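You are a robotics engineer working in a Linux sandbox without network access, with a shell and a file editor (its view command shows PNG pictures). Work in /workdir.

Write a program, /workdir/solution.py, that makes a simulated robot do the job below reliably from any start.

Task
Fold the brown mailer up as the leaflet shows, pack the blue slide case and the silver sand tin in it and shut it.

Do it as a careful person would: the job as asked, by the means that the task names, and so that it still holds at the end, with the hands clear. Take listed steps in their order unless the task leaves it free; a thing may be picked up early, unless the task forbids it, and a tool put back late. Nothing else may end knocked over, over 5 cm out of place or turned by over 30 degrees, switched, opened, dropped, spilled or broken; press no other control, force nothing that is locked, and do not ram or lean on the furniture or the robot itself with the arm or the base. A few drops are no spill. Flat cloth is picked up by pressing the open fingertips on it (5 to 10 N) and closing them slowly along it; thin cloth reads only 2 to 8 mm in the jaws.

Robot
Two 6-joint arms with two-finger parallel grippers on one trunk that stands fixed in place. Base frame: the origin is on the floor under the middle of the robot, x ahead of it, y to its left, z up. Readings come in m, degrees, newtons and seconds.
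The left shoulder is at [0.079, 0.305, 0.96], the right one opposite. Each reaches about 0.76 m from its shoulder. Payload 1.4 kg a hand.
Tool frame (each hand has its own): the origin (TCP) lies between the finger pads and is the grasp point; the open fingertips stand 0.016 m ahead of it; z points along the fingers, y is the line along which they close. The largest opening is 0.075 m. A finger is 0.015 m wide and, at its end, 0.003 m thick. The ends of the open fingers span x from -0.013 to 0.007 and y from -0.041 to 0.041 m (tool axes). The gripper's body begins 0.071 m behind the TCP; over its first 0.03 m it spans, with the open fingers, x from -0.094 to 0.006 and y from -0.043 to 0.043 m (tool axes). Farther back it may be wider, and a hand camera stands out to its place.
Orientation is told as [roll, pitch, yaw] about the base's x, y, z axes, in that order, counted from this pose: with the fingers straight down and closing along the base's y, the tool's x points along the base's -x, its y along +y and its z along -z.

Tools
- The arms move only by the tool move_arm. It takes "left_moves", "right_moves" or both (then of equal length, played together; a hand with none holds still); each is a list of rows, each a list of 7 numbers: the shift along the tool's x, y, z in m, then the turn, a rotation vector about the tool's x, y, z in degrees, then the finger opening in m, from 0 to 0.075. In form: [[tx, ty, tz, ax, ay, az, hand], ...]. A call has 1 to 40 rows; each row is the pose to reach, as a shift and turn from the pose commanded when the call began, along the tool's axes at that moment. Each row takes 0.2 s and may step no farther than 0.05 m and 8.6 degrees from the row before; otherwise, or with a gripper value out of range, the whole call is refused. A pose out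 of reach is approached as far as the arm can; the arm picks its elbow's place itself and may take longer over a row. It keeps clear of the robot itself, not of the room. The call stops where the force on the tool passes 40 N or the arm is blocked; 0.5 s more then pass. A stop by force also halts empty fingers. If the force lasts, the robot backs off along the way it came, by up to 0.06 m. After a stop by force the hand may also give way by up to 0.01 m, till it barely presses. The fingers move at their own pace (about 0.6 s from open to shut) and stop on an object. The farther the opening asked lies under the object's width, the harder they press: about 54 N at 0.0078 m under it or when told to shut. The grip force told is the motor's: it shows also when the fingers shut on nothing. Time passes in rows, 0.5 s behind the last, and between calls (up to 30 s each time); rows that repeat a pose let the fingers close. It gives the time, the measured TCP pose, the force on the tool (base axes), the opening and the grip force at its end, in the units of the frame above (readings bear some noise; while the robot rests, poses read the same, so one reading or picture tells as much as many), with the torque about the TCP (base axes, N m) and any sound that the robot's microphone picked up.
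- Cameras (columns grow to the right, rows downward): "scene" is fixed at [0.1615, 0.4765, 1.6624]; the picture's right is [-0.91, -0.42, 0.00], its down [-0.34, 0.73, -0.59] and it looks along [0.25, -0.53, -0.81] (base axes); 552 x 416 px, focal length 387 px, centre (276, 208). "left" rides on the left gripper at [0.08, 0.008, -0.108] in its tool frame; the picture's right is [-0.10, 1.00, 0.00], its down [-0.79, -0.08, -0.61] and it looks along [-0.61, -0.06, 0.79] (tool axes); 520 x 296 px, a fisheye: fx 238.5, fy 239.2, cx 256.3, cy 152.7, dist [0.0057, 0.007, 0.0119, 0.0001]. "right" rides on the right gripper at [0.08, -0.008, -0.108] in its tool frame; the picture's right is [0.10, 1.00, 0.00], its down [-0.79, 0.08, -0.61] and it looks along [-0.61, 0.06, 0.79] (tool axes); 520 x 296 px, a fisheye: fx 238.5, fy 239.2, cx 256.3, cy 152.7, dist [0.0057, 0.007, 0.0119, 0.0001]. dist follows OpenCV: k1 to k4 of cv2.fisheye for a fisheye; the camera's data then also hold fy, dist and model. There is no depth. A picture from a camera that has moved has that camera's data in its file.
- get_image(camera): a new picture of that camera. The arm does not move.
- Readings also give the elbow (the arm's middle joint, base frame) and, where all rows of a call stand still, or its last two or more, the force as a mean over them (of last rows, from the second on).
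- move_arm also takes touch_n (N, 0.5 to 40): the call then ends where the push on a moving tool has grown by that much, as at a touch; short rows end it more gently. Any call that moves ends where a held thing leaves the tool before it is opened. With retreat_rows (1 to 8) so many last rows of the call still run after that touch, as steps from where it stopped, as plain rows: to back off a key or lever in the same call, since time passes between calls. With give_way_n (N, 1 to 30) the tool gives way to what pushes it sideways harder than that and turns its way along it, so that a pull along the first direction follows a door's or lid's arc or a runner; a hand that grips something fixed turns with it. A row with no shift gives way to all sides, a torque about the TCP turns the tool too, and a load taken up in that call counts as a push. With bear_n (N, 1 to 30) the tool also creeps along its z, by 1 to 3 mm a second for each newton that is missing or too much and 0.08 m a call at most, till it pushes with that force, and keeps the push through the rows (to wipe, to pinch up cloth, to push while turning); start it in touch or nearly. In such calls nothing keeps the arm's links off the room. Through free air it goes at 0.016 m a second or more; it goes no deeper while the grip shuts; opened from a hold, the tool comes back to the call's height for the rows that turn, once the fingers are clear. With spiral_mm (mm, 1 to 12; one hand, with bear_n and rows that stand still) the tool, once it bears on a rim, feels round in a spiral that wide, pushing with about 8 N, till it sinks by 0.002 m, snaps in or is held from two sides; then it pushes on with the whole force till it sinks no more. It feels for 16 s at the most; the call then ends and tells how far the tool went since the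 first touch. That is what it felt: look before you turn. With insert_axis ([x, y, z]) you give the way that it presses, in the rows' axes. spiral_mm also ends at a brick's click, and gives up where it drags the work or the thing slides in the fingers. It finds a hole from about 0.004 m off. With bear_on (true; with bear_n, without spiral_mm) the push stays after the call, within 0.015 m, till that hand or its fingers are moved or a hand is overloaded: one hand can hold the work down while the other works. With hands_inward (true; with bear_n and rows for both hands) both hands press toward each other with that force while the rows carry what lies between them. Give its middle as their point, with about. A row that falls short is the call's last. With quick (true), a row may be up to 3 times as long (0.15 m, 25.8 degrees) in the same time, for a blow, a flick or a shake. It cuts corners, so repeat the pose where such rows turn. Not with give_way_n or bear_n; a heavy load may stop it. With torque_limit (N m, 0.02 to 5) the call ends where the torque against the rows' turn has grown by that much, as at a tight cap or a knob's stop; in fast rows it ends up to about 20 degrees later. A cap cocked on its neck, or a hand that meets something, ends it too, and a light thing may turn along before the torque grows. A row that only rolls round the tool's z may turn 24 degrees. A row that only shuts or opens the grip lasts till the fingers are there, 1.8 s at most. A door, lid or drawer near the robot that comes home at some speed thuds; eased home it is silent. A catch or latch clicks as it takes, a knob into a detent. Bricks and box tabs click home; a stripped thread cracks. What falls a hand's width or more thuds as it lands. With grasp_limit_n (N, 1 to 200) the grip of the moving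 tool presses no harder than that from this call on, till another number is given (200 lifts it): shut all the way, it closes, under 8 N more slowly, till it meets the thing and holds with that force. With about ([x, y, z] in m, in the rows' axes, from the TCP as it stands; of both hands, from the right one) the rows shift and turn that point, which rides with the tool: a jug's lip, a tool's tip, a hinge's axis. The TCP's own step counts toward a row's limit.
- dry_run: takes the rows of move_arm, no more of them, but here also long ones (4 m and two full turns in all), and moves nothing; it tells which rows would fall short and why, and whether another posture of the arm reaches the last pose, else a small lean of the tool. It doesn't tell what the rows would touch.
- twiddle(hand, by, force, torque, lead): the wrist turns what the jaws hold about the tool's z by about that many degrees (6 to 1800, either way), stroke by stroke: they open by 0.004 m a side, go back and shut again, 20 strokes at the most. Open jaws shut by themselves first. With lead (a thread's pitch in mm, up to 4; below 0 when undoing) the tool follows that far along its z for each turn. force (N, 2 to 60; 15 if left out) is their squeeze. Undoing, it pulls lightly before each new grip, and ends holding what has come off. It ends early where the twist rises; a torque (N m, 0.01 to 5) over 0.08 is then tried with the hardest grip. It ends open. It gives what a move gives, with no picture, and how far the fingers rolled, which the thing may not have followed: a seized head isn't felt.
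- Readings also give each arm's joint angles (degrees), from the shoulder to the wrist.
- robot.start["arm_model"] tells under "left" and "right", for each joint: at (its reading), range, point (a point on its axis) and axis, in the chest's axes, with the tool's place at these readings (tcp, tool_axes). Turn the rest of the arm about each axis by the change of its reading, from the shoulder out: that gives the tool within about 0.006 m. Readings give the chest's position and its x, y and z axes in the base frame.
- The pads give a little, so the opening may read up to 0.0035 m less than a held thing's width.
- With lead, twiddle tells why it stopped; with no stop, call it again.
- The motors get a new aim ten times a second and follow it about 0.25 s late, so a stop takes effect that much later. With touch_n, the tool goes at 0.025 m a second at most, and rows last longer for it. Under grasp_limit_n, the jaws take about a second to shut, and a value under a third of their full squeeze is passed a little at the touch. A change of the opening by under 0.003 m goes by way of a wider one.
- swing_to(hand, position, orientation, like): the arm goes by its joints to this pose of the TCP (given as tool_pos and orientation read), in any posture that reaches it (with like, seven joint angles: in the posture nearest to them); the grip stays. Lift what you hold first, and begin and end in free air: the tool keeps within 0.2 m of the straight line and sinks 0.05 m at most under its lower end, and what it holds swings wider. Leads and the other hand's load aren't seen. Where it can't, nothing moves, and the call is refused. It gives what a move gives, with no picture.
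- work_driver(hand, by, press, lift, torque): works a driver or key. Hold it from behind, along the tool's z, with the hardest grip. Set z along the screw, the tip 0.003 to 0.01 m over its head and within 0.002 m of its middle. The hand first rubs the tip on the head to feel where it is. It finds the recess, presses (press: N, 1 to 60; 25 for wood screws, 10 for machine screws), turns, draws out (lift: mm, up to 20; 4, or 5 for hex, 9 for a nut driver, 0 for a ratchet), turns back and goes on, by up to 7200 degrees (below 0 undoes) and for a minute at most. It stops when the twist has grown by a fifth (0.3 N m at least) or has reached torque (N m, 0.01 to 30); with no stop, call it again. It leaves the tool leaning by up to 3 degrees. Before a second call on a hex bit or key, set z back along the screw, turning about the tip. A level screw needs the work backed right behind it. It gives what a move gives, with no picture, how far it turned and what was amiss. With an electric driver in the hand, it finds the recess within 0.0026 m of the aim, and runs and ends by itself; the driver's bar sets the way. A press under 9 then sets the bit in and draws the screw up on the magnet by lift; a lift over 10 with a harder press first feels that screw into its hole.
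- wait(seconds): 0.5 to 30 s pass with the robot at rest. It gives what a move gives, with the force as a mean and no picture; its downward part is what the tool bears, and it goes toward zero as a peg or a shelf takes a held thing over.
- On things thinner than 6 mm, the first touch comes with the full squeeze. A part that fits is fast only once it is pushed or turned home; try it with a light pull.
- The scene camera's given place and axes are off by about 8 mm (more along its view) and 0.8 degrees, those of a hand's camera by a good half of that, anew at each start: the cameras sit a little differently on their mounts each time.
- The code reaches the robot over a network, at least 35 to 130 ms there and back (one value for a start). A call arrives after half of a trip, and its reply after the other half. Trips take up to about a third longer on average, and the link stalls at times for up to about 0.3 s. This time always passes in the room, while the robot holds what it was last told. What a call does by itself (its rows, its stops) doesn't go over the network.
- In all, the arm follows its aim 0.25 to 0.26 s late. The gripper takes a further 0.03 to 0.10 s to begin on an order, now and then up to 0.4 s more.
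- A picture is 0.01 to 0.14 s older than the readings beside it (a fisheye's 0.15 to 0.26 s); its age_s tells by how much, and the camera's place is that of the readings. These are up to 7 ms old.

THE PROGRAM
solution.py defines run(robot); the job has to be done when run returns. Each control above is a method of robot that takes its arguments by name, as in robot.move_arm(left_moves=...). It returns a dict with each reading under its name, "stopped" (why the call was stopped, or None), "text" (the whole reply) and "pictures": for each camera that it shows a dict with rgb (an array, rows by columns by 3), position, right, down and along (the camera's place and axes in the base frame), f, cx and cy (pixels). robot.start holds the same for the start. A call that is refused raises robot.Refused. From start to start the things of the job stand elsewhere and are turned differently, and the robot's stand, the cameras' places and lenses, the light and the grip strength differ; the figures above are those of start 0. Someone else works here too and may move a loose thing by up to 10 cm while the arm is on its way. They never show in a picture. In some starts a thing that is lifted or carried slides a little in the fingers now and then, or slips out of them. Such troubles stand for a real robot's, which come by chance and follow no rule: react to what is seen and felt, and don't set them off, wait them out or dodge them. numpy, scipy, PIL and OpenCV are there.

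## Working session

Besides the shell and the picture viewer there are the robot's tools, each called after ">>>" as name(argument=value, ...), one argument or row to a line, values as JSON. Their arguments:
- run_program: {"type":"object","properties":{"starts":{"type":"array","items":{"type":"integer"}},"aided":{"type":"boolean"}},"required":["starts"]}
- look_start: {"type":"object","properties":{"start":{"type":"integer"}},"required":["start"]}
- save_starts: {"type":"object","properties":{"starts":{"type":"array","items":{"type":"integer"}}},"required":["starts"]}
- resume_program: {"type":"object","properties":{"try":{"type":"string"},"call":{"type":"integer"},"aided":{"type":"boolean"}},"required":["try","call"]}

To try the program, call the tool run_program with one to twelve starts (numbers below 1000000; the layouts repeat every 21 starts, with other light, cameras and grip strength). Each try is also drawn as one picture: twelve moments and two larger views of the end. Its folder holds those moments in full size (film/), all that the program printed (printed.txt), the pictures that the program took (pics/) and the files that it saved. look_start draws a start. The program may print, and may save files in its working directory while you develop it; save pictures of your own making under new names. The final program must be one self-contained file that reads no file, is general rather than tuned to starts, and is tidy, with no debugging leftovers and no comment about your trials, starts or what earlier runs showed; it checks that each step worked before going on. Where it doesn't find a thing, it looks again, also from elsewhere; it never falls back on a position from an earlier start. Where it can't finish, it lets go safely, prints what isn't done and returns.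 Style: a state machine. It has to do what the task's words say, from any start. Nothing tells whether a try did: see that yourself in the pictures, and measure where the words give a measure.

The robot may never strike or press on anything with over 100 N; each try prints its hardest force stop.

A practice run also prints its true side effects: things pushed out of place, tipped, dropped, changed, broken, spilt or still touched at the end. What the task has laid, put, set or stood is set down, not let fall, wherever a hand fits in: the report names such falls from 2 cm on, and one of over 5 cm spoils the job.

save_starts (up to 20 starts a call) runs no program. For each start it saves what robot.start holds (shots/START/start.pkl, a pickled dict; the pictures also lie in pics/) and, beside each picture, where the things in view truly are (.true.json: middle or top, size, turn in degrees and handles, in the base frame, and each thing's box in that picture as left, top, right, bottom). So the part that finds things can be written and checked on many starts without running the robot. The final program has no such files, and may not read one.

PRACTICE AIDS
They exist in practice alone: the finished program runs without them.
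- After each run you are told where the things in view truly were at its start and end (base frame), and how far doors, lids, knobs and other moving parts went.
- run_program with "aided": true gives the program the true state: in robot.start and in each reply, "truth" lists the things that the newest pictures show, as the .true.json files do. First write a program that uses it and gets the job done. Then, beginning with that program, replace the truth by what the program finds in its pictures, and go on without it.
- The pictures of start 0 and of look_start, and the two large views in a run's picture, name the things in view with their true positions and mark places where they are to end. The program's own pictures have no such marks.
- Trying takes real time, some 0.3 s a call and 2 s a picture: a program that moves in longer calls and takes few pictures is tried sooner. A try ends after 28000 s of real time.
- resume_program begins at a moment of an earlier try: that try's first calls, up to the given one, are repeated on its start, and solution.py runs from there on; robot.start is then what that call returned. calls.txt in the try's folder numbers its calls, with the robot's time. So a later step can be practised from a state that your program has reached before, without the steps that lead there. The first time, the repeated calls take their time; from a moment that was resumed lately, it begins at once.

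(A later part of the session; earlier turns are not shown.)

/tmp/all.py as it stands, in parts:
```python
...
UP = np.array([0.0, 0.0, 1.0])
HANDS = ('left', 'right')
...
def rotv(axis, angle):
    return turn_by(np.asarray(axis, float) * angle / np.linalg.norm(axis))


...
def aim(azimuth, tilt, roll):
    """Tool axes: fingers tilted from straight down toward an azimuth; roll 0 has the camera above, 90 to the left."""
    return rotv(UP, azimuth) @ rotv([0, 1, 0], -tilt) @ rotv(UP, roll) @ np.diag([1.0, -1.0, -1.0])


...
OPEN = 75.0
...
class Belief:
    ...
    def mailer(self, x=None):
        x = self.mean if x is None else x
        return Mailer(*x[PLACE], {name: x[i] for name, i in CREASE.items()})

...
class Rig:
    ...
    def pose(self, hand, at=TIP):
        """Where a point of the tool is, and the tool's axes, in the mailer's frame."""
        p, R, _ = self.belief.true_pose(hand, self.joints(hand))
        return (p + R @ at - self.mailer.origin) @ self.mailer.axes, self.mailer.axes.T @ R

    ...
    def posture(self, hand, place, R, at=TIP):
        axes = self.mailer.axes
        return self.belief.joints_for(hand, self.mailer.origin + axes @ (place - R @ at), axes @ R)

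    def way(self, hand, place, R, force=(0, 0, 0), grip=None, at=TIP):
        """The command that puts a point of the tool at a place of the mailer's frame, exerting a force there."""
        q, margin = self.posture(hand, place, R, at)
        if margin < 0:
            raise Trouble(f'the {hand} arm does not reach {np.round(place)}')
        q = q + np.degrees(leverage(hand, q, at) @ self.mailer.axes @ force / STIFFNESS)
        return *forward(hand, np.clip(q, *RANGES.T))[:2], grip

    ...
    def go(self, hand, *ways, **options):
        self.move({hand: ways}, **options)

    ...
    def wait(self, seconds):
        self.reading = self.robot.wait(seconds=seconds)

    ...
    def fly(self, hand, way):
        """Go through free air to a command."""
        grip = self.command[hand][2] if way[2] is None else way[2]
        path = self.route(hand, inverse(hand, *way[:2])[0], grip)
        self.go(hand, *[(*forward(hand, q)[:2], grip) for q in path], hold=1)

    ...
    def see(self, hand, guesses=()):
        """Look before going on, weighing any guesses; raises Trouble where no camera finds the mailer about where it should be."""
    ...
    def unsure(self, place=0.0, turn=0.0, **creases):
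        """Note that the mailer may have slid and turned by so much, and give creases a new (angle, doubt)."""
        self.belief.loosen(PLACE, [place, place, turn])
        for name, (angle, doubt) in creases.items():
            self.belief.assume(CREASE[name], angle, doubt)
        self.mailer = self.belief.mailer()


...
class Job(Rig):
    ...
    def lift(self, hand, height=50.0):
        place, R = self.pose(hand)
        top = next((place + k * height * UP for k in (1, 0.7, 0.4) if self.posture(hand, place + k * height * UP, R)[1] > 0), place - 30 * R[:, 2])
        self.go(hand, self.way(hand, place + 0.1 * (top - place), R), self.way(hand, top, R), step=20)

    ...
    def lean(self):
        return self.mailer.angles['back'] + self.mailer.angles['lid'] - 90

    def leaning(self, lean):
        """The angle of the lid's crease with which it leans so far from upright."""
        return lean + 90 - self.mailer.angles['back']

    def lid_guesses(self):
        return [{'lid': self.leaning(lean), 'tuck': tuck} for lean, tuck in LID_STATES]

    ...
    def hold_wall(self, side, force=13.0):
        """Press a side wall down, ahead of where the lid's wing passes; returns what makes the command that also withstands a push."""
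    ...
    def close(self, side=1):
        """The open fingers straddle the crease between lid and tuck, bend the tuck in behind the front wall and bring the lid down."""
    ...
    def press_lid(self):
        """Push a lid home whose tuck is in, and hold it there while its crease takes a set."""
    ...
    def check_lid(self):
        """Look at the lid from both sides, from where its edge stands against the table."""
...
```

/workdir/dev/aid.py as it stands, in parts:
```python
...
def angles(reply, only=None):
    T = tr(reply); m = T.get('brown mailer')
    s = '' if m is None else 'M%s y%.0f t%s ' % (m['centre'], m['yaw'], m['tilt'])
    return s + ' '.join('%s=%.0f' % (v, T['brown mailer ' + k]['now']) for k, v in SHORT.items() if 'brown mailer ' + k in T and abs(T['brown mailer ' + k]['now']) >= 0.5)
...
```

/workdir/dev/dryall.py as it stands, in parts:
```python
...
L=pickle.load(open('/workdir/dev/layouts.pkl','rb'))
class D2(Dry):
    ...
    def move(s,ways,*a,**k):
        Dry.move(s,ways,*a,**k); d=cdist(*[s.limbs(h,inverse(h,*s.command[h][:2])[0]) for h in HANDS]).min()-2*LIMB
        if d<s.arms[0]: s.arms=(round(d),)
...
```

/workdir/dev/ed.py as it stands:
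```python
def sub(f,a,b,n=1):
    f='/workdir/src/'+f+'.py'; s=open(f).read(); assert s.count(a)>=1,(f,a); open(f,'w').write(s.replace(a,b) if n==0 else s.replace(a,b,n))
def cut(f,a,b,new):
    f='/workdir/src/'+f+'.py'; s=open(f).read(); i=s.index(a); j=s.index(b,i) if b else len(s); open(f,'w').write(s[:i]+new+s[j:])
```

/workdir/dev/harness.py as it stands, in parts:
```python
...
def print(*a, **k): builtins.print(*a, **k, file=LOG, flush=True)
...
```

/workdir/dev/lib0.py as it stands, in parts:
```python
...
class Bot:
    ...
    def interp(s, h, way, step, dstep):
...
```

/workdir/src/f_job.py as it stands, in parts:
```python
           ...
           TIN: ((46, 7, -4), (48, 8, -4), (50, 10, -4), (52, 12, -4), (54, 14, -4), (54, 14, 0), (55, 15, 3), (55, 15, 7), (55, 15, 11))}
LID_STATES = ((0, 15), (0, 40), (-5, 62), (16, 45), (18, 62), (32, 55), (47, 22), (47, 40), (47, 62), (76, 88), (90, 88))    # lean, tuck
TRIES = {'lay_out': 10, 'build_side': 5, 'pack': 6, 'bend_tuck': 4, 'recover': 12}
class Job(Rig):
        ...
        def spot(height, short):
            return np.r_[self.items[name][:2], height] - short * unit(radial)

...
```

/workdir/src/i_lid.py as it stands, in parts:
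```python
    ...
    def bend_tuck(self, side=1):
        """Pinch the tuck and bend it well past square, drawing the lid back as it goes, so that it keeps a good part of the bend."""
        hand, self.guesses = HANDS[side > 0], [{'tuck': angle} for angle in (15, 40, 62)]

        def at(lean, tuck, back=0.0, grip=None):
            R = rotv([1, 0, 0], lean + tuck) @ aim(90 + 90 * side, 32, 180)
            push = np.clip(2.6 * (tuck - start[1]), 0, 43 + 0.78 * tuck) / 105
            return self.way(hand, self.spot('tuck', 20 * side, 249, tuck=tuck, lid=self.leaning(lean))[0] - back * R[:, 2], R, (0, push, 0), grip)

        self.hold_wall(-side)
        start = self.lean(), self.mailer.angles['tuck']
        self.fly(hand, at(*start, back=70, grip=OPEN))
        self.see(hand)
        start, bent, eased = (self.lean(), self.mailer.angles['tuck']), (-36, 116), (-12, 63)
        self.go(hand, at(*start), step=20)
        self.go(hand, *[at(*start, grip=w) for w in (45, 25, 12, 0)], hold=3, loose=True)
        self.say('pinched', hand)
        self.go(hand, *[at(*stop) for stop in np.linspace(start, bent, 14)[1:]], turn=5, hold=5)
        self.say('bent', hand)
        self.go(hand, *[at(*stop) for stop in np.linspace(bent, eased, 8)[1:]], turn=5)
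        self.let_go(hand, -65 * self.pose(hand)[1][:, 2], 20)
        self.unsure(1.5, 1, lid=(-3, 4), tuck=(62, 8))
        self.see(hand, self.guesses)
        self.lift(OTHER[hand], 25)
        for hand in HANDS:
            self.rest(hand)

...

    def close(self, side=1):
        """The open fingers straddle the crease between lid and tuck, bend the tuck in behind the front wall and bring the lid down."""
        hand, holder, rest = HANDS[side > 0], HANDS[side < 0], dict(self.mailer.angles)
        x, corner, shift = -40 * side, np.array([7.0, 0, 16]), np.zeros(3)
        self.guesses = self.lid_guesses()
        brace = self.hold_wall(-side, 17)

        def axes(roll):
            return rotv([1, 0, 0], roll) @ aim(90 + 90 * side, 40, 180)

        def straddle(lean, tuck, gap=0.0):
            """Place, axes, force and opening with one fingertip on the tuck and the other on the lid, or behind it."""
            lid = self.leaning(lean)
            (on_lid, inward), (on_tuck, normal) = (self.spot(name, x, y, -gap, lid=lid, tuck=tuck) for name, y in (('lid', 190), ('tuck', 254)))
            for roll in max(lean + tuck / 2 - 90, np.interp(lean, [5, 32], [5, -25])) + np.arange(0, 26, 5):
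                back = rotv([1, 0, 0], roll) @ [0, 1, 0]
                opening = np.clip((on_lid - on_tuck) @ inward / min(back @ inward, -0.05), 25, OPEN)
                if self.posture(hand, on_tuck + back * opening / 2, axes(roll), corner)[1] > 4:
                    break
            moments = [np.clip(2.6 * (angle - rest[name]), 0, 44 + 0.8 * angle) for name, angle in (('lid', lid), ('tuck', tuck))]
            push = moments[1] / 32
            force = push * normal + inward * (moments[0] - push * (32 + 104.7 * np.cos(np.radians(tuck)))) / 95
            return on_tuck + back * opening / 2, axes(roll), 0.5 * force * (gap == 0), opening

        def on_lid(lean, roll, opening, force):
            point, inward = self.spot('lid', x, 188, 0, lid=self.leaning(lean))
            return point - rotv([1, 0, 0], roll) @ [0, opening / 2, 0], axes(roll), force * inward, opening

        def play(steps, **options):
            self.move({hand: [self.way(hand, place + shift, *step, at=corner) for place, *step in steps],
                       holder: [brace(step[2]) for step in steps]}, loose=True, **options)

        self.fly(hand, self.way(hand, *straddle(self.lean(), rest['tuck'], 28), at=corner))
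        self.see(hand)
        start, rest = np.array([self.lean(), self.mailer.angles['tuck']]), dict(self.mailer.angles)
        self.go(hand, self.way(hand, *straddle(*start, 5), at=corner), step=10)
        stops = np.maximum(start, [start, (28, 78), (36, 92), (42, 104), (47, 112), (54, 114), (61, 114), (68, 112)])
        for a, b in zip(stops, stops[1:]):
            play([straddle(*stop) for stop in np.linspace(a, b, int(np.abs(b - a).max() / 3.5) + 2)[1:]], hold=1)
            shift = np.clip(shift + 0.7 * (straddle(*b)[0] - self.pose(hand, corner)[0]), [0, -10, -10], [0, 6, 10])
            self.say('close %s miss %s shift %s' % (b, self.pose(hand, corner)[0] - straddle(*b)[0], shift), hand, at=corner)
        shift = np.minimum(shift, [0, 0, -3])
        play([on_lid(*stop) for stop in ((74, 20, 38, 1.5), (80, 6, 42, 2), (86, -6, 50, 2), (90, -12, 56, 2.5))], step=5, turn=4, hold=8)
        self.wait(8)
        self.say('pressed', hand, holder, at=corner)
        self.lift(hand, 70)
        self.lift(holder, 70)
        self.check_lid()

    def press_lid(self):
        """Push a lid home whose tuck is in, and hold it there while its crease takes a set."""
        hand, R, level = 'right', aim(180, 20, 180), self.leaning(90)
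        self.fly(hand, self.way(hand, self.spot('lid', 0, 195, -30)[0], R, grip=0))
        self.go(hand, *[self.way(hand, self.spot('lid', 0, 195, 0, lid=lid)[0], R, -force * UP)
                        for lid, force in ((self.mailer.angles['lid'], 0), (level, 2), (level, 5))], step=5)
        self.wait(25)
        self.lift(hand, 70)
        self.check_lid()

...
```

```bash
cd /workdir; python3 - <<'E'
exec(open('/workdir/dev/ed.py').read())
sub('i_lid',"aim(90 + 90 * side, 32, 180)\n            push","aim(90 + 90 * side, 32 + back / 5, 180)\n            push")
cut('i_lid',"    def close(self","    def press_lid(self",'''    def close(self, side=1):
        """The rear finger brings the lid forward; the other comes down on the tuck and bends it in behind the front wall as the lid sinks."""
        hand, holder, rest = HANDS[side > 0], HANDS[side < 0], dict(self.mailer.angles)
        x, corner, shift = -40 * side, np.array([7.0, 0, 16]), np.zeros(3)
        self.guesses = self.lid_guesses()
        brace = self.hold_wall(-side, 17)

        def axes(roll):
            return rotv([1, 0, 0], roll) @ aim(90 + 90 * side, 40, 180)

        def on_lid(lean, roll, opening, force, y=188, gap=0.0):
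            """Place, axes, force and opening with the rear fingertip on the lid."""
            point, inward = self.spot('lid', x, y, -gap, lid=self.leaning(lean))
            return point - rotv([1, 0, 0], roll) @ [0, opening / 2, 0], axes(roll), force * inward, opening

        def leading(lean, opening=OPEN, gap=0.0):
            return on_lid(lean, np.interp(lean, [5, 32], [5, -25]), opening, 0.6 * (gap == 0), 206, gap)

        def astride(height):
            span = 58 * np.sin(np.radians(self.lean() + self.mailer.angles['tuck']))
            place, *step = leading(self.lean(), gap=(OPEN - span) / 2)
            return self.way(hand, place + height * np.array([0.5 * side, 0, 1]), *step, at=corner)

        def straddle(lean, tuck):
            """The same with one fingertip on the tuck and the other on the lid."""
            lid = self.leaning(lean)
            (behind, inward), (on_tuck, normal) = (self.spot(name, x, y, 0, lid=lid, tuck=tuck) for name, y in (('lid', 190), ('tuck', 254)))
            for roll in max(lean + tuck / 2 - 90, -25) + np.arange(0, 26, 5):
                back = rotv([1, 0, 0], roll) @ [0, 1, 0]
                opening = np.clip((behind - on_tuck) @ inward / min(back @ inward, -0.05), 25, OPEN)
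                if self.posture(hand, on_tuck + back * opening / 2, axes(roll), corner)[1] > 4:
                    break
            moments = [np.clip(2.6 * (angle - rest[name]), 0, 44 + 0.8 * angle) for name, angle in (('lid', lid), ('tuck', tuck))]
            push = moments[1] / 32
            force = push * normal + inward * (moments[0] - push * (32 + 104.7 * np.cos(np.radians(tuck)))) / 95
            return on_tuck + back * opening / 2, axes(roll), 0.5 * force, opening

        def play(steps, **options):
            """Go through steps; returns the shift that makes up for the arm's lag."""
            self.move({hand: [self.way(hand, place + shift, *step, at=corner) for place, *step in steps],
                       holder: [brace(step[2]) for step in steps]}, loose=True, **options)
            self.say('close [] miss %s shift %s' % (self.pose(hand, corner)[0] - steps[-1][0], shift), hand, at=corner)
            return np.clip(shift + 0.7 * (steps[-1][0] - self.pose(hand, corner)[0]), [0, -10, -10], [0, 6, 10])

        self.fly(hand, astride(62))
        self.see(hand)
        rest = dict(self.mailer.angles)
        self.go(hand, astride(0), step=12, hold=1)
        self.say('astride', hand, at=corner)
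        shift = play([leading(lean) for lean in np.linspace(self.lean(), 32, 12)], hold=1)
        shift = play([leading(32, opening) for opening in (66, 58, 50)], hold=2)
        stops = np.maximum([0, rest['tuck']], [(32, 60), (36, 92), (42, 104), (47, 112), (54, 114), (61, 114), (68, 112)])
        for a, b in zip(stops, stops[1:]):
            shift = play([straddle(*stop) for stop in np.linspace(a, b, int(np.abs(b - a).max() / 3.5) + 2)[1:]], hold=1)
        shift = np.minimum(shift, [0, 0, -3])
        play([on_lid(*stop) for stop in ((74, 20, 38, 1.5), (80, 6, 42, 2), (86, -6, 50, 2), (90, -12, 56, 2.5))], step=5, turn=4, hold=8)
        self.wait(8)
        self.say('pressed', hand, holder, at=corner)
        self.lift(hand, 70)
        self.lift(holder, 70)
        self.check_lid()

''')
E
./mk work
cat > dev/lidreach.py <<'E'
exec(open('/workdir/dev/dryall.py').read().split("if __name__")[0])
class D3(D2):
    tr=False
    def say(s,t,*a,**k):
        if s.tr and t[:5] in('close','astri'):
            p,R=s.pose('right',np.array([7.,0,16])); print('  ',t[:7],p.round(),'roll',round(np.degrees(np.arctan2(-R[2,1]*np.sign(-R[1,1]),abs(R[1,1])))),'open',round(s.command['right'][2]),s.worst[0])
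for i,(bx,by,yaw) in enumerate(((384,-7,-89),(420,-10,-83),(380,10,-97),(380,-10,-83),(435,0,-97))):
  for seed in (1,2,3):
    out=[]
    for lid,tuck,step in ((0,15,'bend_tuck'),(10,40,'bend_tuck'),(-8,60,'close'),(20,70,'close')):
        j=D3(bx,by,yaw,seed+10*i); j.table=L[15]['table']; j.log=[]; j.tr=(i,seed,lid)==(0,1,-8)
        j.unsure(front=(90,1),back=(83,1),lid=(lid,1),tuck=(tuck,1),**{k+s:(90,1) for s in '+-' for k in ('wing','front_ear','back_ear','outer','top','inner')})
        try: getattr(j,step)(); out.append('%s %s'%(step,j.worst[0] if j.worst[0]>2 else j.worst))
        except Trouble as e: out.append('%s FAIL %s'%(step,e))
    print(bx,by,yaw,seed,*out,sep=' | ')
E
python3 dev/lidreach.py | cut -c1-250
```

```text
   astride [-40.  65. 142.] roll 5 open 75 22
   close [ [-40. -18. 156.] roll -25 open 75 22
   close [ [-40.  -7. 151.] roll -25 open 50 22
   close [ [-40.  -3. 127.] roll -8 open 47 22
   close [ [-40.  -7. 117.] roll 4 open 42 22
   close [ [-40.  -9. 110.] roll 13 open 39 22
   close [ [-40. -14. 101.] roll 21 open 38 22
   close [ [-40. -17.  91.] roll 28 open 38 22
   close [ [-40. -21.  82.] roll 34 open 39 22
   close [ [-40. -37.  68.] roll -12 open 56 22
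384 | -7 | -89 | 1 | bend_tuck 11 | bend_tuck 11 | close 22 | close 22
384 | -7 | -89 | 2 | bend_tuck 10 | bend_tuck 10 | close 23 | close 23
384 | -7 | -89 | 3 | bend_tuck 9 | bend_tuck 9 | close 23 | close 23
420 | -10 | -83 | 1 | bend_tuck 13 | bend_tuck 13 | close (0, 'right', array([ 36.,  61.,  37.,  88.,  48., -56.]), array([-45.,  -5., 154.])) | close (0, 'right', array([ 36.,  61.,  37.,  88.,  48., -56.]), array([-45.,  -5., 154.]))
420 | -10 | -83 | 2 | bend_tuck 14 | bend_tuck 14 | close FAIL the right arm does not reach [-40. -10. 152.] | close FAIL the right arm does not reach [-40. -10. 152.]
420 | -10 | -83 | 3 | bend_tuck 13 | bend_tuck 13 | close 4 | close 4
380 | 10 | -97 | 1 | bend_tuck 12 | bend_tuck 12 | close 23 | close 23
380 | 10 | -97 | 2 | bend_tuck 9 | bend_tuck 9 | close 19 | close 19
380 | 10 | -97 | 3 | bend_tuck 16 | bend_tuck 16 | close 18 | close 18
380 | -10 | -83 | 1 | bend_tuck 13 | bend_tuck 13 | close 9 | close 9
380 | -10 | -83 | 2 | bend_tuck (2, 'right', array([ 41.,  36., 147., -86.,  90., -82.]), array([ 20.,  96., 153.])) | bend_tuck (2, 'right', array([ 41.,  36., 147., -86.,  90., -82.]), array([ 20.,  96., 153.])) | close 19 | close 19
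380 | -10 | -83 | 3 | bend_tuck 8 | bend_tuck 8 | close 11 | close 11
435 | 0 | -97 | 1 | bend_tuck 18 | bend_tuck 18 | close 20 | close 20
435 | 0 | -97 | 2 | bend_tuck 17 | bend_tuck 17 | close 23 | close 23
435 | 0 | -97 | 3 | bend_tuck 20 | bend_tuck 20 | close 18 | close 18
```

```bash
cd /workdir; python3 - <<'E'
exec(open('/workdir/dev/ed.py').read())
cut('i_lid',"        def leading(lean","        def astride",'''        def reached(step, least):
            """The step, as a function of the hand's roll, at the least roll that the arm reaches."""
            steps = [step(roll) for roll in least + np.arange(0, 26, 4)]
            return next((each for each in steps if self.posture(hand, *each[:2], corner)[1] > 5), steps[-1])

        def leading(lean, opening=OPEN, gap=0.0):
            y = np.interp(lean, [5, 35], [206, 208])
            return reached(lambda roll: on_lid(lean, roll, opening, 0.6 * (gap == 0), y, gap), np.interp(lean, [5, 35], [5, -22]))

''')
cut('i_lid',"            for roll in max(lean + tuck","        def play(",'''            moments = [np.clip(2.6 * (angle - rest[name]), 0, 44 + 0.8 * angle) for name, angle in (('lid', lid), ('tuck', tuck))]
            push = moments[1] / 32
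            force = push * normal + inward * (moments[0] - push * (32 + 104.7 * np.cos(np.radians(tuck)))) / 95

            def step(roll):
                back = rotv([1, 0, 0], roll) @ [0, 1, 0]
                opening = np.clip((behind - on_tuck) @ inward / min(back @ inward, -0.05), 25, OPEN)
                return on_tuck + back * opening / 2, axes(roll), 0.5 * force, opening

            return reached(step, max(lean + tuck / 2 - 90, -22))

''')
sub('i_lid',"np.linspace(self.lean(), 32, 12)","np.linspace(self.lean(), 35, 12)")
sub('i_lid',"leading(32, opening)","leading(35, opening)")
sub('i_lid',"[(32, 60), (36, 92), (42, 104)","[(35, 60), (38, 92), (42, 104)")
E
./mk work; python3 dev/lidreach.py | cut -c1-250; ./mk "close" 068_start31/340close
```

```text
   astride [-40.  65. 142.] roll 5 open 75 22
   close [ [-40. -24. 153.] roll -22 open 75 22
   close [ [-40. -12. 149.] roll -22 open 50 22
   close [ [-40.  -5. 124.] roll -6 open 47 22
   close [ [-40.  -7. 117.] roll 4 open 42 22
   close [ [-40.  -9. 110.] roll 13 open 39 22
   close [ [-40. -14. 101.] roll 21 open 38 22
   close [ [-40. -17.  91.] roll 28 open 38 22
   close [ [-40. -21.  82.] roll 34 open 39 22
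   close [ [-40. -37.  68.] roll -12 open 56 22
384 | -7 | -89 | 1 | bend_tuck 11 | bend_tuck 11 | close 22 | close 22
384 | -7 | -89 | 2 | bend_tuck 10 | bend_tuck 10 | close 23 | close 23
384 | -7 | -89 | 3 | bend_tuck 9 | bend_tuck 9 | close 23 | close 23
420 | -10 | -83 | 1 | bend_tuck 13 | bend_tuck 13 | close 9 | close 9
420 | -10 | -83 | 2 | bend_tuck 14 | bend_tuck 14 | close 7 | close 7
420 | -10 | -83 | 3 | bend_tuck 13 | bend_tuck 13 | close 13 | close 13
380 | 10 | -97 | 1 | bend_tuck 12 | bend_tuck 12 | close 23 | close 23
380 | 10 | -97 | 2 | bend_tuck 9 | bend_tuck 9 | close 19 | close 19
380 | 10 | -97 | 3 | bend_tuck 16 | bend_tuck 16 | close 18 | close 18
380 | -10 | -83 | 1 | bend_tuck 13 | bend_tuck 13 | close 16 | close 16
380 | -10 | -83 | 2 | bend_tuck (2, 'right', array([ 41.,  36., 147., -86.,  90., -82.]), array([ 20.,  96., 153.])) | bend_tuck (2, 'right', array([ 41.,  36., 147., -86.,  90., -82.]), array([ 20.,  96., 153.])) | close 19 | close 19
380 | -10 | -83 | 3 | bend_tuck 8 | bend_tuck 8 | close 11 | close 11
435 | 0 | -97 | 1 | bend_tuck 18 | bend_tuck 18 | close 23 | close 23
435 | 0 | -97 | 2 | bend_tuck 17 | bend_tuck 17 | close 23 | close 23
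435 | 0 | -97 | 3 | bend_tuck 20 | bend_tuck 20 | close 23 | close 23
/workdir/runs/068_start31/ck_340close.pkl call 340
```

```bash
cd /workdir; python3 - <<'E'
exec(open('/workdir/dev/ed.py').read())
sub('i_lid',"(-36, 116), (-12, 63)","(-39, 116), (-16, 63)")
sub('i_lid',"lid=(-3, 4), tuck=(62, 8))","lid=(-9, 4), tuck=(62, 8))")
sub('f_job',"(-5, 62)","(-14, 62)")
E
./mk "close" 068_start31/340close
```

```text
/workdir/runs/068_start31/ck_340close.pkl call 340
```

>>> resume_program(
  try="068_start31",
  call=340,
  aided=true,
)

```text
start 31: the program ran to its end; ended at 837 s after 32 calls; force stops 0; side effects: none; picture: runs/069_start31/film.png
truly, at the start (base frame, m): brown mailer middle [0.354, -0.154, 0.741], turned -75.0 degrees; blue slide case middle [0.545, 0.114, 0.749], turned -104.0 degrees; brown mailer inside top [0.358, -0.153, 0.743], turned -75.0 degrees; silver sand tin middle [0.569, -0.321, 0.749], turned -105.0 degrees; brown mailer right front ear middle [0.302, -0.281, 0.741], turned to -0.0 degrees (shut 90.0, open 0.0); brown mailer front wall middle [0.272, -0.177, 0.741], turned to 0.0 degrees (shut 90.0, open 0.0); brown mailer right outer wall middle [0.386, -0.27, 0.741], turned to -0.0 degrees (shut 90.0, open 0.0); brown mailer right wall top middle [0.395, -0.303, 0.741], turned to 0.0 degrees (shut 90.0, open 0.0); brown mailer right inner wall middle [0.404, -0.336, 0.741], turned to 0.0 degrees (shut 90.0, open 0.0); brown mailer right back ear middle [0.464, -0.236, 0.741], turned to 0.0 degrees (shut 90.0, open 0.0); brown mailer back wall middle [0.437, -0.131, 0.741], turned to -0.0 degrees (shut 90.0, open 0.0); brown mailer left front ear middle [0.244, -0.071, 0.741], turned to -0.0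 degrees (shut 90.0, open 0.0); brown mailer left outer wall middle [0.322, -0.038, 0.741], turned to -0.0 degrees (shut 90.0, open 0.0); brown mailer right lid wing middle [0.544, -0.205, 0.741], turned to 0.0 degrees (shut 90.0, open 0.0); brown mailer left wall top middle [0.313, -0.005, 0.741], turned to 0.0 degrees (shut 90.0, open 0.0); brown mailer left back ear middle [0.406, -0.027, 0.741], turned to 0.0 degrees (shut 90.0, open 0.0)
truly, at the end (base frame, m): brown mailer middle [0.403, -0.003, 0.741], turned -90.0 degrees; brown mailer right wall top middle [0.402, -0.089, 0.805], turned to 87.0 degrees (shut 90.0, open 0.0); brown mailer left wall top middle [0.403, 0.082, 0.805], turned to 85.4 degrees (shut 90.0, open 0.0); brown mailer right outer wall middle [0.402, -0.092, 0.773], turned to 89.6 degrees (shut 90.0, open 0.0); brown mailer left outer wall middle [0.403, 0.085, 0.773], turned to 89.6 degrees (shut 90.0, open 0.0); brown mailer right inner wall middle [0.403, -0.085, 0.774], turned to 92.3 degrees (shut 90.0, open 0.0); brown mailer left inner wall middle [0.403, 0.078, 0.774], turned to 93.9 degrees (shut 90.0, open 0.0); brown mailer left lid wing middle [0.404, 0.072, 0.779], turned to 94.9 degrees (shut 90.0, open 0.0); brown mailer lid middle [0.403, -0.003, 0.802], turned to 91.3 degrees (shut 90.0, open 0.0); brown mailer front wall middle [0.348, -0.003, 0.773], turned to 89.2 degrees (shut 90.0, open 0.0); brown mailer tuck flap middle [0.351, -0.003, 0.772], turned to 88.3 degrees (shut 90.0, open 0.0)
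truly, parts that move: brown mailer right front ear turns from 90 (shut) to 0 (open) degrees: -0 at the start, -37.6 to 158 on the way, 89.5 at the end; brown mailer front wall turns from 90 (shut) to 0 (open) degrees: 0 at the start, 0 to 150.7 on the way, 89.2 at the end; brown mailer right outer wall turns from 90 (shut) to 0 (open) degrees: -0 at the start, -0 to 90.4 on the way, 89.6 at the end; brown mailer right wall top turns from 90 (shut) to 0 (open) degrees: 0 at the start, -0.3 to 99.2 on the way, 87 at the end; brown mailer right inner wall turns from 90 (shut) to 0 (open) degrees: 0 at the start, 0 to 110.5 on the way, 92.3 at the end; brown mailer right back ear turns from 90 (shut) to 0 (open) degrees: 0 at the start, -4.5 to 157.4 on the way, 89.5 at the end; brown mailer back wall turns from 90 (shut) to 0 (open) degrees: -0 at the start, -0.1 to 137.8 on the way, 91.2 at the end; brown mailer left front ear turns from 90 (shut) to 0 (open) degrees: -0 at the start, -37.6 to 158.1 on the way, 89.5 at the end
END 372 True {('lay_out',): 2}
```

```bash
cd /workdir; cat $(ls -d runs/069*)/log.txt | cut -c1-200
```

```text
342 look left 0.86 box err -4 -3 -0.2 
345 holding L[-89.7 -48.   60.3] F[ -1.2   0.4 -14.8] w0.2 | box err -4 -3 -0.2 
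347 look right 0.79 box err -4 -3 -0.2 
348 astride R[-39.7  63.9 143.7] F[-0.5  0.2 -0.9] w74.8 | box err -4 -3 -0.2 
349 close [] miss [-1.   6.5 -0.1] shift [0. 0. 0.] R[-41.  -18.2 153.4] F[-0.2 -1.6 -0.6] w75.1 | box err -4 -3 -0.2 back=91 lid=23
350 close [] miss [-1.3 -0.6 -0.1] shift [ 0.  -4.6  0. ] R[-41.3 -13.7 148.7] F[ 0.4 -1.6 -0.5] w50.1 | box err -4 -3 -0.2 lid=28
351 close [] miss [-1.4 -4.3  0.7] shift [ 0.  -4.2  0.1] R[-41.4 -10.  125.1] F[ 0.9  0.9 -1.1] w47.4 | box err -4 -3 -0.2 lid=33 tuck=98
352 close [] miss [-0.4 -1.1  1. ] shift [ 0.  -1.2 -0.3] R[-40.4  -8.4 118.4] F[-0.3  1.8 -2.3] w45.1 | box err -4 -3 -0.2 lid=36 tuck=109
353 close [] miss [-0.5  2.4  0.2] shift [ 0.  -0.4 -1. ] R[-40.5  -7.3 110.4] F[ 0.3  1.1 -1.1] w39.1 | box err -4 -3 -0.2 lid=40 tuck=123
354 close [] miss [-1.1  6.2  4. ] shift [ 0.  -2.1 -1.2] R[-41.1  -8.1 105. ] F[ 0.2  0.2 -1.3] w38.4 | box err -4 -3 -0.2 lid=42 tuck=129
355 close [] miss [-2.6  3.9  5.2] shift [ 0.  -6.4 -4. ] R[-42.6 -14.3  96.8] F[-0.3  0.9 -2.2] w38.4 | box err -4 -3 -0.2 lid=49
356 close [] miss [-2.5  2.5  4.4] shift [ 0.  -9.2 -7.6] R[-42.5 -19.1  86.1] F[-0.9  0.9 -3.1] w38.4 | box err -4 -3 -0.2 lid=57
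357 close [] miss [-2.1 -3.5 -5.7] shift [  0. -10. -10.] R[-42.1 -40.9  65.6] F[-1.2 -1.2 -5.8] w55.6 | box err -4 -3 -0.2 lid=91 tuck=88
358 pressed R[-42.2 -40.9  65.6] F[-1.2 -1.1 -5.7] w55.6 L[-80.9 -48.3  67.8] F[ -1.9  -0.  -14.4] w0.2 | box err -4 -3 -0.2 
372 end lean 89 {'back': (89, 91.2), 'lid': (90, 91.3), 'tuck': (88, 88.3)} | box err -2 -3 -0.5 
CHECKPOINT close call 372 t=837 cpu=10 wall=1392
```

```bash
cd /workdir; python3 - <<'E'
exec(open('/workdir/dev/ed.py').read())
sub('i_lid',"""            y = np.interp(lean, [5, 35], [206, 208])
            return reached(lambda roll: on_lid(lean, roll, opening, 0.6 * (gap == 0), y, gap), np.interp(lean, [5, 35], [5, -22]))
""","""            least, force, y = (np.interp(lean, [5, 35], ends) for ends in ([5, -22], [0.6, 1.2], [206, 208]))
            return reached(lambda roll: on_lid(lean, roll, opening, force * (gap == 0), y, gap), least)
""")
E
cat > dev/sab.py <<'E'
def sab(j):
    j.tries['close',]+=1
    j.hold_wall(-1)
    R=aim(180,30,180)
    def at(lean,gap=0): return j.way('right',j.spot('lid',-20,195,-gap,lid=j.leaning(lean))[0],R,grip=0)
    j.fly('right',j.way('right',j.spot('lid',-20,195,-25)[0]+70*UP,R,grip=0))
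    j.go('right',at(j.lean(),25),*[at(l) for l in range(-10,89,6)],step=12,hold=10)
    j.say('sab','right'); j.lift('right',70); j.lift('left',70); j.check_lid()
E
./mk "@sab work" 068_start31/340close dev/sab.py; sed -n '8,30p' runs/068_start49/log.txt | cut -c1-220; sed -n '/    def drag/,/    def lay_out/p' src/f_job.py | cut -c1-200; sed -n 66,80p runs/068_start49/calls.txt | tr '\n' ' '
```

```text
/workdir/runs/068_start31/ck_340close.pkl call 340
27 look right 0.87 box err -15 -3 -0.6 
29 look right 0.87 box err -15 -4 -0.6 
31 look right 0.92 box err -15 -3 -0.6 
CHECKPOINT 34lay_out call 34 t=74 cpu=39 wall=215
36 look left 0.93 box err -15 -3 -0.6 
38 look left 0.95 box err -15 -3 -0.6 
40 look left 0.89 box err -14 -3 -0.6 
42 look left 0.92 box err -14 -3 -0.6 
44 look left 0.95 box err -14 -3 -0.6 
47 took L[297.6 103.2   3.3] F[-0.3 -0.1 -1. ] w36.3 | box err -14 -3 -0.6 
48 carried L[393.3  60.6  20.5] F[ 0.2  0.3 -1.3] w36.3 | box err -14 -3 -0.6 
50 down L[393.4  61.2   3.7] F[ 0.2  0.3 -2.2] w36.3 | box err -14 -3 -0.6 
56 look right 0.93 box err -14 -3 -0.6 
58 look right 0.88 box err -14 -3 -0.6 
60 took R[-297.4   98.2    3.5] F[ 0.  -0.1  0.5] w52.8 | box err -14 -3 -0.6 
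61 carried R[-384.5  246.9   19.7] F[ 0.   0.1 -0.3] w52.8 | box err -14 -3 -0.6 
65 down R[-384.4  245.5    2.1] F[ 0.  -0.2 -0.1] w52.8 | box err -14 -3 -0.6 
71 look left 0.93 box err -14 -3 -0.6 
73 look right 0.89 box err -14 -4 -0.6 
73 spots {'left': (190, 0), 'right': (-106, 174)} | box err -14 -4 -0.6 
74 pressed L[189.6  -0.1   2.6] F[ 0.  -0.  -8.6] w0.0 R[-105.9  175.     1.8] F[-0.2  0.1 -7.8] w0.0 | box err -14 -4 -0.6 
75 drag [7.4, -0.6, 13.4] [-2.9, 4.7, 14.3] L[193.5  54.3   1.6] F[ 0.2  5.  -7.9] w0.0 R[-133.1  164.9    1.4] F[-4.3 -2.2 -8.2] w0.0 | box err -20 -15 -9.6 
76 drag [7.3, 1.4, 14.5] [-7.8, 2.5, 13.7] L[189.3  97.3   1.5] F[-0.9  5.1 -8.1] w0.0 R[-148.1  153.3    1.5] F[-3.8 -3.8 -8.8] w0.0 | box err -26 -25 -17.6 
    def drag(self):
        """Slide the blank along a stretch of its course, with the shut fingertips of both hands pressed on flaps far apart."""
        poses = self.path[:len(self.path) // 2 + 1] if abs(self.path[-1, 2] - self.path[0, 2]) > 50 else self.path
        across = {spot: np.array([(rotv(UP, pose[2]) @ [*spot, 0])[1] for pose in poses]) for spot in PRESS_SPOTS}
        pairs = {(a, b): (across[a] - across[b]).min() for a, b in itertools.permutations(PRESS_SPOTS, 2)}
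        track = functools.cache(lambda hand, spot: self.track(hand, spot, poses))
        pairs = sorted((pair for pair in pairs if pairs[pair] > 215),
                       key=lambda pair: -min(track(*press)[2] for press in zip(HANDS, pair)) - min(pairs[pair], 320) / 15)
        spots = dict(zip(HANDS, pairs[max(self.tries['recover', ] - 1, 0) % 3]))
        before = self.belief.mean[PLACE].copy()
        for hand in HANDS:
            places, R, _ = track(hand, spots[hand])
            self.fly(hand, self.way(hand, places[0] + 60 * UP, R, grip=0))
            self.see(hand)
        poses = poses + np.outer(np.linspace(1, 0, len(poses)), self.belief.mean[PLACE] - before)
        tracks, load = {hand: self.track(hand, spots[hand], poses)[:2] for hand in HANDS}, 9.0
        self.say('spots %s' % spots)
        self.move({hand: [self.way(hand, places[0] + height * UP, R, -force * UP) for height, force in ((34, 0), (8, 0), (4, 0), (0, 0), (0, 3), (0, load))]
                   for hand, (places, R) in tracks.items()}, step=30)
        self.say('pressed', *HANDS)
        pulls = {hand: [0.6 * load * step / (np.linalg.norm(step) + 0.5) for step in np.gradient(places, axis=0)] for hand, (places, _) in tracks.items()}
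        extra, last = {hand: np.zeros(3) for hand in HANDS}, len(poses) - 1
        for first in range(0, last + 3, 3):
            for hand, (places, _) in tracks.items():
                lag = places[min(first, last)] - self.pose(hand)[0]
                extra[hand] = np.clip(extra[hand] + [0.12 * lag[0], 0.12 * lag[1], -0.7 * (load + self.force(hand)[2])], [-3, -3, -4], [3, 3, 8])
            steps = np.minimum(np.arange(first + 1, first + 4), last)
            self.move({hand: [self.way(hand, places[i], R, pulls[hand][i] + extra[hand] - load * UP) for i in steps] for hand, (places, R) in tracks.items()})
            self.say('drag %s %s' % (self.reading['left_force'], self.reading['right_force']), *HANDS)
        self.belief.mean[PLACE] = poses[-1]
        self.unsure(8, 4)
        self.say('dragged', *HANDS)
        for hand in HANDS:
            self.lift(hand, 110)
        for hand in HANDS:
            self.look(hand, search=hand == 'left')

    def laid_out(self):
        self.path = min((self.course(0), self.course(180)), key=lambda path: abs(path[-1, 2] - path[0, 2]))
        return (np.abs(self.path[-1] - self.path[0]) < [14, 25, 4.5]).all()

    def lay_out(self):
66 147.0 s move_arm 67 148.6 s move_arm 68 150.6 s move_arm 69 151.3 s swing_to 70 154.2 s move_arm 71 154.2 s get_image 72 157.3 s move_arm 73 157.4 s get_image 74 159.2 s move_arm 75 160.6 s move_arm 76 161.8 s move_arm 77 162.7 s move_arm 78 164.1 s move_arm 79 165.9 s move_arm 80 167.2 s move_arm 
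```

>>> resume_program(
  try="068_start31",
  call=340,
  aided=true,
)

```text
start 31: the program ran to its end; ended at 760 s after 4 calls; force stops 0; side effects: sample mailer left side is still touched; sample mailer left roll is still touched; picture: runs/070_start31/film.png
truly, at the start (base frame, m): brown mailer middle [0.354, -0.154, 0.741], turned -75.0 degrees; blue slide case middle [0.545, 0.114, 0.749], turned -104.0 degrees; brown mailer inside top [0.358, -0.153, 0.743], turned -75.0 degrees; silver sand tin middle [0.569, -0.321, 0.749], turned -105.0 degrees; brown mailer right front ear middle [0.302, -0.281, 0.741], turned to -0.0 degrees (shut 90.0, open 0.0); brown mailer front wall middle [0.272, -0.177, 0.741], turned to 0.0 degrees (shut 90.0, open 0.0); brown mailer right outer wall middle [0.386, -0.27, 0.741], turned to -0.0 degrees (shut 90.0, open 0.0); brown mailer right wall top middle [0.395, -0.303, 0.741], turned to 0.0 degrees (shut 90.0, open 0.0); brown mailer right inner wall middle [0.404, -0.336, 0.741], turned to 0.0 degrees (shut 90.0, open 0.0); brown mailer right back ear middle [0.464, -0.236, 0.741], turned to 0.0 degrees (shut 90.0, open 0.0); brown mailer back wall middle [0.437, -0.131, 0.741], turned to -0.0 degrees (shut 90.0, open 0.0); brown mailer left front ear middle [0.244, -0.071, 0.741], turned to -0.0 degrees (shut 90.0, open 0.0); brown mailer left outer wall middle [0.322, -0.038, 0.741], turned to -0.0 degrees (shut 90.0, open 0.0); brown mailer right lid wing middle [0.544, -0.205, 0.741], turned to 0.0 degrees (shut 90.0, open 0.0); brown mailer left wall top middle [0.313, -0.005, 0.741], turned to 0.0 degrees (shut 90.0, open 0.0); brown mailer left back ear middle [0.406, -0.027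, 0.741], turned to 0.0 degrees (shut 90.0, open 0.0)
truly, at the end (base frame, m): brown mailer middle [0.403, -0.005, 0.742], turned -91.0 degrees; blue slide case middle [0.407, 0.023, 0.752], turned -1.0 degrees; brown mailer inside top [0.407, -0.005, 0.743], turned -91.0 degrees; silver sand tin middle [0.413, -0.035, 0.752], turned 5.0 degrees; brown mailer left wall top middle [0.405, 0.08, 0.805], turned to 85.5 degrees (shut 90.0, open 0.0); brown mailer left outer wall middle [0.405, 0.084, 0.773], turned to 89.5 degrees (shut 90.0, open 0.0); brown mailer left inner wall middle [0.405, 0.077, 0.774], turned to 93.8 degrees (shut 90.0, open 0.0); brown mailer left back ear middle [0.439, 0.08, 0.774], turned to 89.4 degrees (shut 90.0, open 0.0); brown mailer left lid wing middle [0.457, 0.069, 0.861], turned to 95.0 degrees (shut 90.0, open 0.0); brown mailer front wall middle [0.349, -0.004, 0.773], turned to 89.7 degrees (shut 90.0, open 0.0); brown mailer back wall middle [0.461, -0.006, 0.773], turned to 83.4 degrees (shut 90.0, open 0.0); brown mailer lid middle [0.478, -0.006, 0.855], turned to -7.8 degrees (shut 90.0, open 0.0); brown mailer tuck flap middle [0.47, -0.006, 0.925], turned to 60.3 degrees (shut 90.0, open 0.0); brown mailer right wall top middle [0.402, -0.09, 0.805], turned to 87.1 degrees (shut 90.0, open 0.0); brown mailer right front ear middle [0.371, -0.089, 0.772], turned to 89.5 degrees (shut 90.0, open 0.0); brown mailer right inner wall middle [0.402, -0.086, 0.774], turned to 92.2 degrees (shut 90.0, open 0.0)
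truly, parts that move: brown mailer right front ear turns from 90 (shut) to 0 (open) degrees: -0 at the start, -0 to 89.5 on the way, 89.5 at the end; brown mailer front wall turns from 90 (shut) to 0 (open) degrees: 0 at the start, 0 to 89.7 on the way, 89.7 at the end; brown mailer right outer wall turns from 90 (shut) to 0 (open) degrees: -0 at the start, -0 to 89.5 on the way, 89.5 at the end; brown mailer right wall top turns from 90 (shut) to 0 (open) degrees: 0 at the start, 0 to 87.1 on the way, 87.1 at the end; brown mailer right inner wall turns from 90 (shut) to 0 (open) degrees: 0 at the start, 0 to 92.2 on the way, 92.2 at the end; brown mailer right back ear turns from 90 (shut) to 0 (open) degrees: 0 at the start, 0 to 89.4 on the way, 89.4 at the end; brown mailer back wall turns from 90 (shut) to 0 (open) degrees: -0 at the start, -0 to 83.4 on the way, 83.4 at the end; brown mailer left front ear turns from 90 (shut) to 0 (open) degrees: -0 at the start, -0 to -0 on the way, -0 at the end
FAIL sab 344 Trouble('the right arm does not reach [-20. 106. 203.]')
```

```bash
cd /workdir; cat $(ls -d runs/070*)/log.txt | cut -c1-200
```

```text
342 look left 0.83 box err -4 -3 -0.2 
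344 holding L[-88.2 -45.9  62.7] F[ -1.2  -0.1 -11.4] w0.2 | box err -4 -3 -0.2 
call 344 Traceback (most recent call last):
  File "solution.py", line 2086, in dev_run
    else: st(j)
          ~~^^^
  File "solution.py", line 2099, in sab
    j.fly('right',j.way('right',j.spot('lid',-20,195,-25)[0]+70*UP,R,grip=0))
                  ~~~~~^^^^^^^^^^^^^^^^^^^^^^^^^^^^^^^^^^^^^^^^^^^^^^^^^^^^^
  File "solution.py", line 781, in way
    raise Trouble(f'the {hand} arm does not reach {np.round(place)}')
<run_path>.Trouble: the right arm does not reach [-20. 106. 203.]
```

```bash
cd /workdir; sed -i 's/R=aim(180,30,180)/R=rotv([1,0,0],8)@aim(180,42,180)/; s/-20,195,-25)\[0\]+70\*UP/-20,200,-15)[0]+50*UP/; s/at(j.lean(),25)/at(j.lean(),15)/' dev/sab.py; ./mk "@sab work" 068_start31/340close dev/sab.py; sed -n '31,42p' runs/068_start49/log.txt | cut -c1-250; sed -n '/    def track/,/    def drag/p' src/f_job.py | cut -c1-200; ls runs/068_start49/ | tr '\n' ' '; ls runs/068_start49/film | tr '\n' ' '
```

```text
/workdir/runs/068_start31/ck_340close.pkl call 340
   SOUND 77 ['stopped in row 3 (left hand): the force on the tool passed its limit at 40 N (the readings are from after the stop); the commanded']
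77 TROUBLE the robot stopped: stopped in row 3 (left hand): the force on the tool passed its limit at 40 N (the readings are from after the stop); the commanded pose is now the measured one | box err -27 -27 -20.6 
lay_out: the robot stopped: stopped in row 3 (left hand): the force on the tool passed its limit at 40 N (the readings are from after the stop); the commanded pose is now the measured one
CHECKPOINT 93lay_out call 93 t=202 cpu=42 wall=395
95 look left 0.91 box err -15 2 -0.5 
97 look right 0.86 box err -15 2 -0.5 
97 spots {'left': (112, -82), 'right': (-106, 174)} | box err -15 2 -0.5 
98 pressed L[112.  -81.6   2.7] F[-0.   0.1 -8.8] w0.1 R[-104.8  173.     2. ] F[-0.3  0.1 -8. ] w0.0 | box err -15 2 -0.5 
99 drag [9.1, -1.2, 14.2] [-6.1, 0.3, 12.1] L[135.6 -46.8   2.1] F[ 3.   4.4 -8.5] w0.1 R[-131.7  155.9    2.4] F[-3.3 -2.3 -8.8] w0.0 | box err -22 -4 -11.5 
100 drag [7.5, 0.8, 15.0] [1.5, 3.7, 12.9] L[155.1 -13.7   1.3] F[ 2.3  4.6 -7.6] w0.1 R[-139.1  149.3    2.4] F[-2.4 -3.1 -9.4] w0.0 | box err -34 -18 -18.5 
101 drag [8.2, 2.5, 16.9] [-9.6, -2.1, 14.5] L[165.4   8.9   1. ] F[ 1.8  5.3 -7.9] w0.1 R[-143.7  141.9    2. ] F[-2.  -4.2 -8.8] w0.0 | box err -40 -26 -24.5 
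102 drag [8.2, 0.5, 17.6] [-7.9, -1.8, 13.6] L[166.6  11.2   1.2] F[ 2.1  5.7 -9.1] w0.1 R[-144.6  139.1    2.4] F[-2.3 -4.9 -9.1] w0.0 | box err -42 -26 -25.5 
        def track(turn):
            return start - np.outer(np.arange(15, 125, 15), unit(radial + turn))

        turn = max(range(-60, 61, 15), key=lambda turn: min(cdist(track(turn)[:, :2], obstacles).min(), 60) - abs(turn) / 10)
        force = -(press * UP + (0.5 + 0.5 * press) * unit(radial + turn)) @ self.mailer.axes
        self.go(hand, self.way(hand, self.local(*spot(height + 20, short + 15)), R, grip=0 if press else OPEN), step=15, hold=2)
        self.go(hand, self.way(hand, self.local(*start), R), self.way(hand, self.local(*start), R, -press * UP), step=5)
        self.grip(hand, 0, grasp_limit_n=12, loose=True)
        self.say('nipped', hand)
        if press or self.opening(hand) > 40:
            self.go(hand, *[self.way(hand, self.local(*place), R, force) for place in track(turn)], step=12, hold=1, loose=True)
            self.lay(name, np.r_[track(turn)[-1, :2], self.items[name][2]])
        self.say('drawn', hand)
        self.grip(hand, 0 if press else OPEN, grasp_limit_n=200, loose=True)
        self.lift(hand, 70)
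        self.grip(hand, OPEN)
        if not self.spy(name, hand, self.items[name]):
            self.seek(name)

    def park(self, name):
        """Set an item down beside the work, turned so that it is easy to take."""
        for _ in range(4):
            held = self.take(name, (0, 20, 32, 40, -12))
            if held:
                hand, azimuth, tilt = held
                start, goal = self.items[name][:2], self.berth(name, hand)
                self.bring(name, hand, [(*self.local(*place, z), turn, tilt) for place, z, turn in
                                        ((start, 4, azimuth), (start, 35, azimuth), (goal, 35, 0), (goal, 4, 0))])
                return self.lift(hand, 70)
            self.draw_near(name)
        raise Trouble(f'the {name} is out of reach')

    def at_hand(self, name):
        x, y, _ = self.items[name]
        cramped = abs(y) < 200 or self.hand_for(name)[2] < 285
        return not cramped and not self.in_the_way(x, y, SIZE[name][0] / 2) and self.grasp_for(name, [PACKING_TILT]) is not None

    def pack(self, name):
        """Take an item from the table and set it down in the box, beside the other one."""
        if np.hypot(*self.local(*self.items[name][:2], 0)[:2]) < 110 and self.find_inside(name):
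            return
        cramped = abs(self.items[name][1]) < 180 or self.hand_for(name)[2] < 275 or self.tries['pack', name] == 4
        held = None if cramped else self.take(name, [PACKING_TILT])
        if held is None:
            return self.park(name)
        hand, azimuth, tilt = held
        x = next((np.clip(other - 54 * np.sign(other), -40, 40) for other in self.packed.values()), 24)
        start, ahead = self.local(*self.items[name][:2], 4), wrap(self.mailer.yaw + 90)
        beside = np.sign(start[0]) * min(abs(start[0]), 200)
        self.bring(name, hand, [(*start, azimuth, tilt), (*start + 35 * UP, azimuth, tilt), (beside, -70, 90, ahead, tilt), (x, -70, 90, ahead, tilt),
                                (x, -8, 88, ahead, tilt), (x, 3, 50, ahead, tilt), (x, 4, 7, ahead, tilt)])
        R = self.pose(hand)[1]
        self.go(hand, *[self.way(hand, np.array([x, y, z]), R) for y, z in ((2, 32), (-20, 75), (-75, 110))], step=15, hold=1)
        self.unsure(1, 0.5)
        if not self.find_inside(name, hand):
            raise Trouble(f'the {name} is not seen in the box')

    def find_inside(self, name, first='right'):
        for hand in (first, OTHER[first]):
            self.overlook(hand)
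            score, pose = find_item(self.belief.corrected(self.view)[0], name, self.mailer.origin[:2], (36, 60), TABLE + CARD)
            self.say('inside %.2f %s' % (score, self.local(*pose[:2], 0)))
            self.rest(hand)
            if score > PLAIN[name] - 0.05:
                self.packed[name] = self.local(*pose[:2], 0)[0]
                self.others.pop(name, None)
                return True
        return False

    def overlook(self, hand):
        """Look into the box from above a side wall."""
        side = -SIDE[hand]
        self.fly(hand, self.way(hand, (65 * side, -12, 115), aim(90 + 90 * side, 0, 180), grip=OPEN))
        self.see(hand)

    # ------------------------------------------------------------ laying the blank out
    def course(self, yaw):
        """Poses through which the flat blank gets to its work place, with the lid to one side, clear of the leaflet."""
        start = self.belief.mean[PLACE]
        goal = np.array([min(self.foot - 252, 440), -50 * unit(yaw)[0], start[2] + wrap(yaw - start[2])])
        poses = np.linspace(start, goal, int(np.abs((goal - start) * [1, 1, 3]).max() / 12) + 3)
        for pose in poses[1:-1]:
            extent = (BLANK @ rotv(UP, pose[2]).T)[:, 0]
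            pose[0] = min(max(pose[0], self.table[0, 0] - 125 - extent.min()), self.foot - 22 - extent.max())
        return poses

    def clear(self):
        for name in SIZE:
            if not self.at_hand(name):
                self.park(name)
                self.rest(self.hand_for(name)[0])

    def track(self, hand, spot, poses):
        """Where a hand presses on a spot of the blank at each pose (in the mailer's present frame), its axes, and how well that suits."""
        places = np.array([pose[:2] + (rotv(UP, pose[2]) @ [*spot, 0])[:2] for pose in poses])
        inset, (x, y) = places[:, 0].min() - self.table[0, 0] - 15, places.mean(0) - (MIRROR[hand] @ SHOULDER)[:2]
        places, options = np.array([self.local(*place, CARD) for place in places]), []
        # Upright fingers are best: tilted ones dig in when they are pushed ahead.
        for tilt, roll in itertools.product((3, 8, 14, 22), (0, 45, 90)):
            R = self.heading(np.degrees(np.arctan2(y, x)), tilt, 180 - SIDE[hand] * roll)
            postures = [self.posture(hand, place, R) for place in places[[0, len(places) // 2, -1]]]
            margin = min(15, *[min(margin, off_trunk(hand, q, 0)) for q, margin in postures])
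            options.append((places, R, min(margin, inset) - tilt / 3 - roll / 90))
            if margin == 15:
                break
        return max(options, key=lambda option: option[2])

    def drag(self):
calls.txt ck_106lay_out.pkl ck_123scoop_tuck.pkl ck_138raise_walls.pkl ck_176turn_box.pkl ck_188build_side_1.pkl ck_234build_side_-1.pkl ck_279pack_silversandtin.pkl ck_296pack_blueslidecase.pkl ck_313fold_wing_1.pkl ck_331fold_wing_-1.pkl ck_349bend_tuck.pkl ck_34lay_out.pkl ck_368close.pkl ck_398done.pkl ck_93lay_out.pkl ck_work.pkl film film.png log.txt pics printed.txt shots.pkl solution.py 00_0s.png 01_16s.png 02_63s.png 03_123s.png 04_154s.png 05_195s.png 06_274s.png 07_342s.png 08_428s.png 09_533s.png 10_738s.png 11_847s.png 
```

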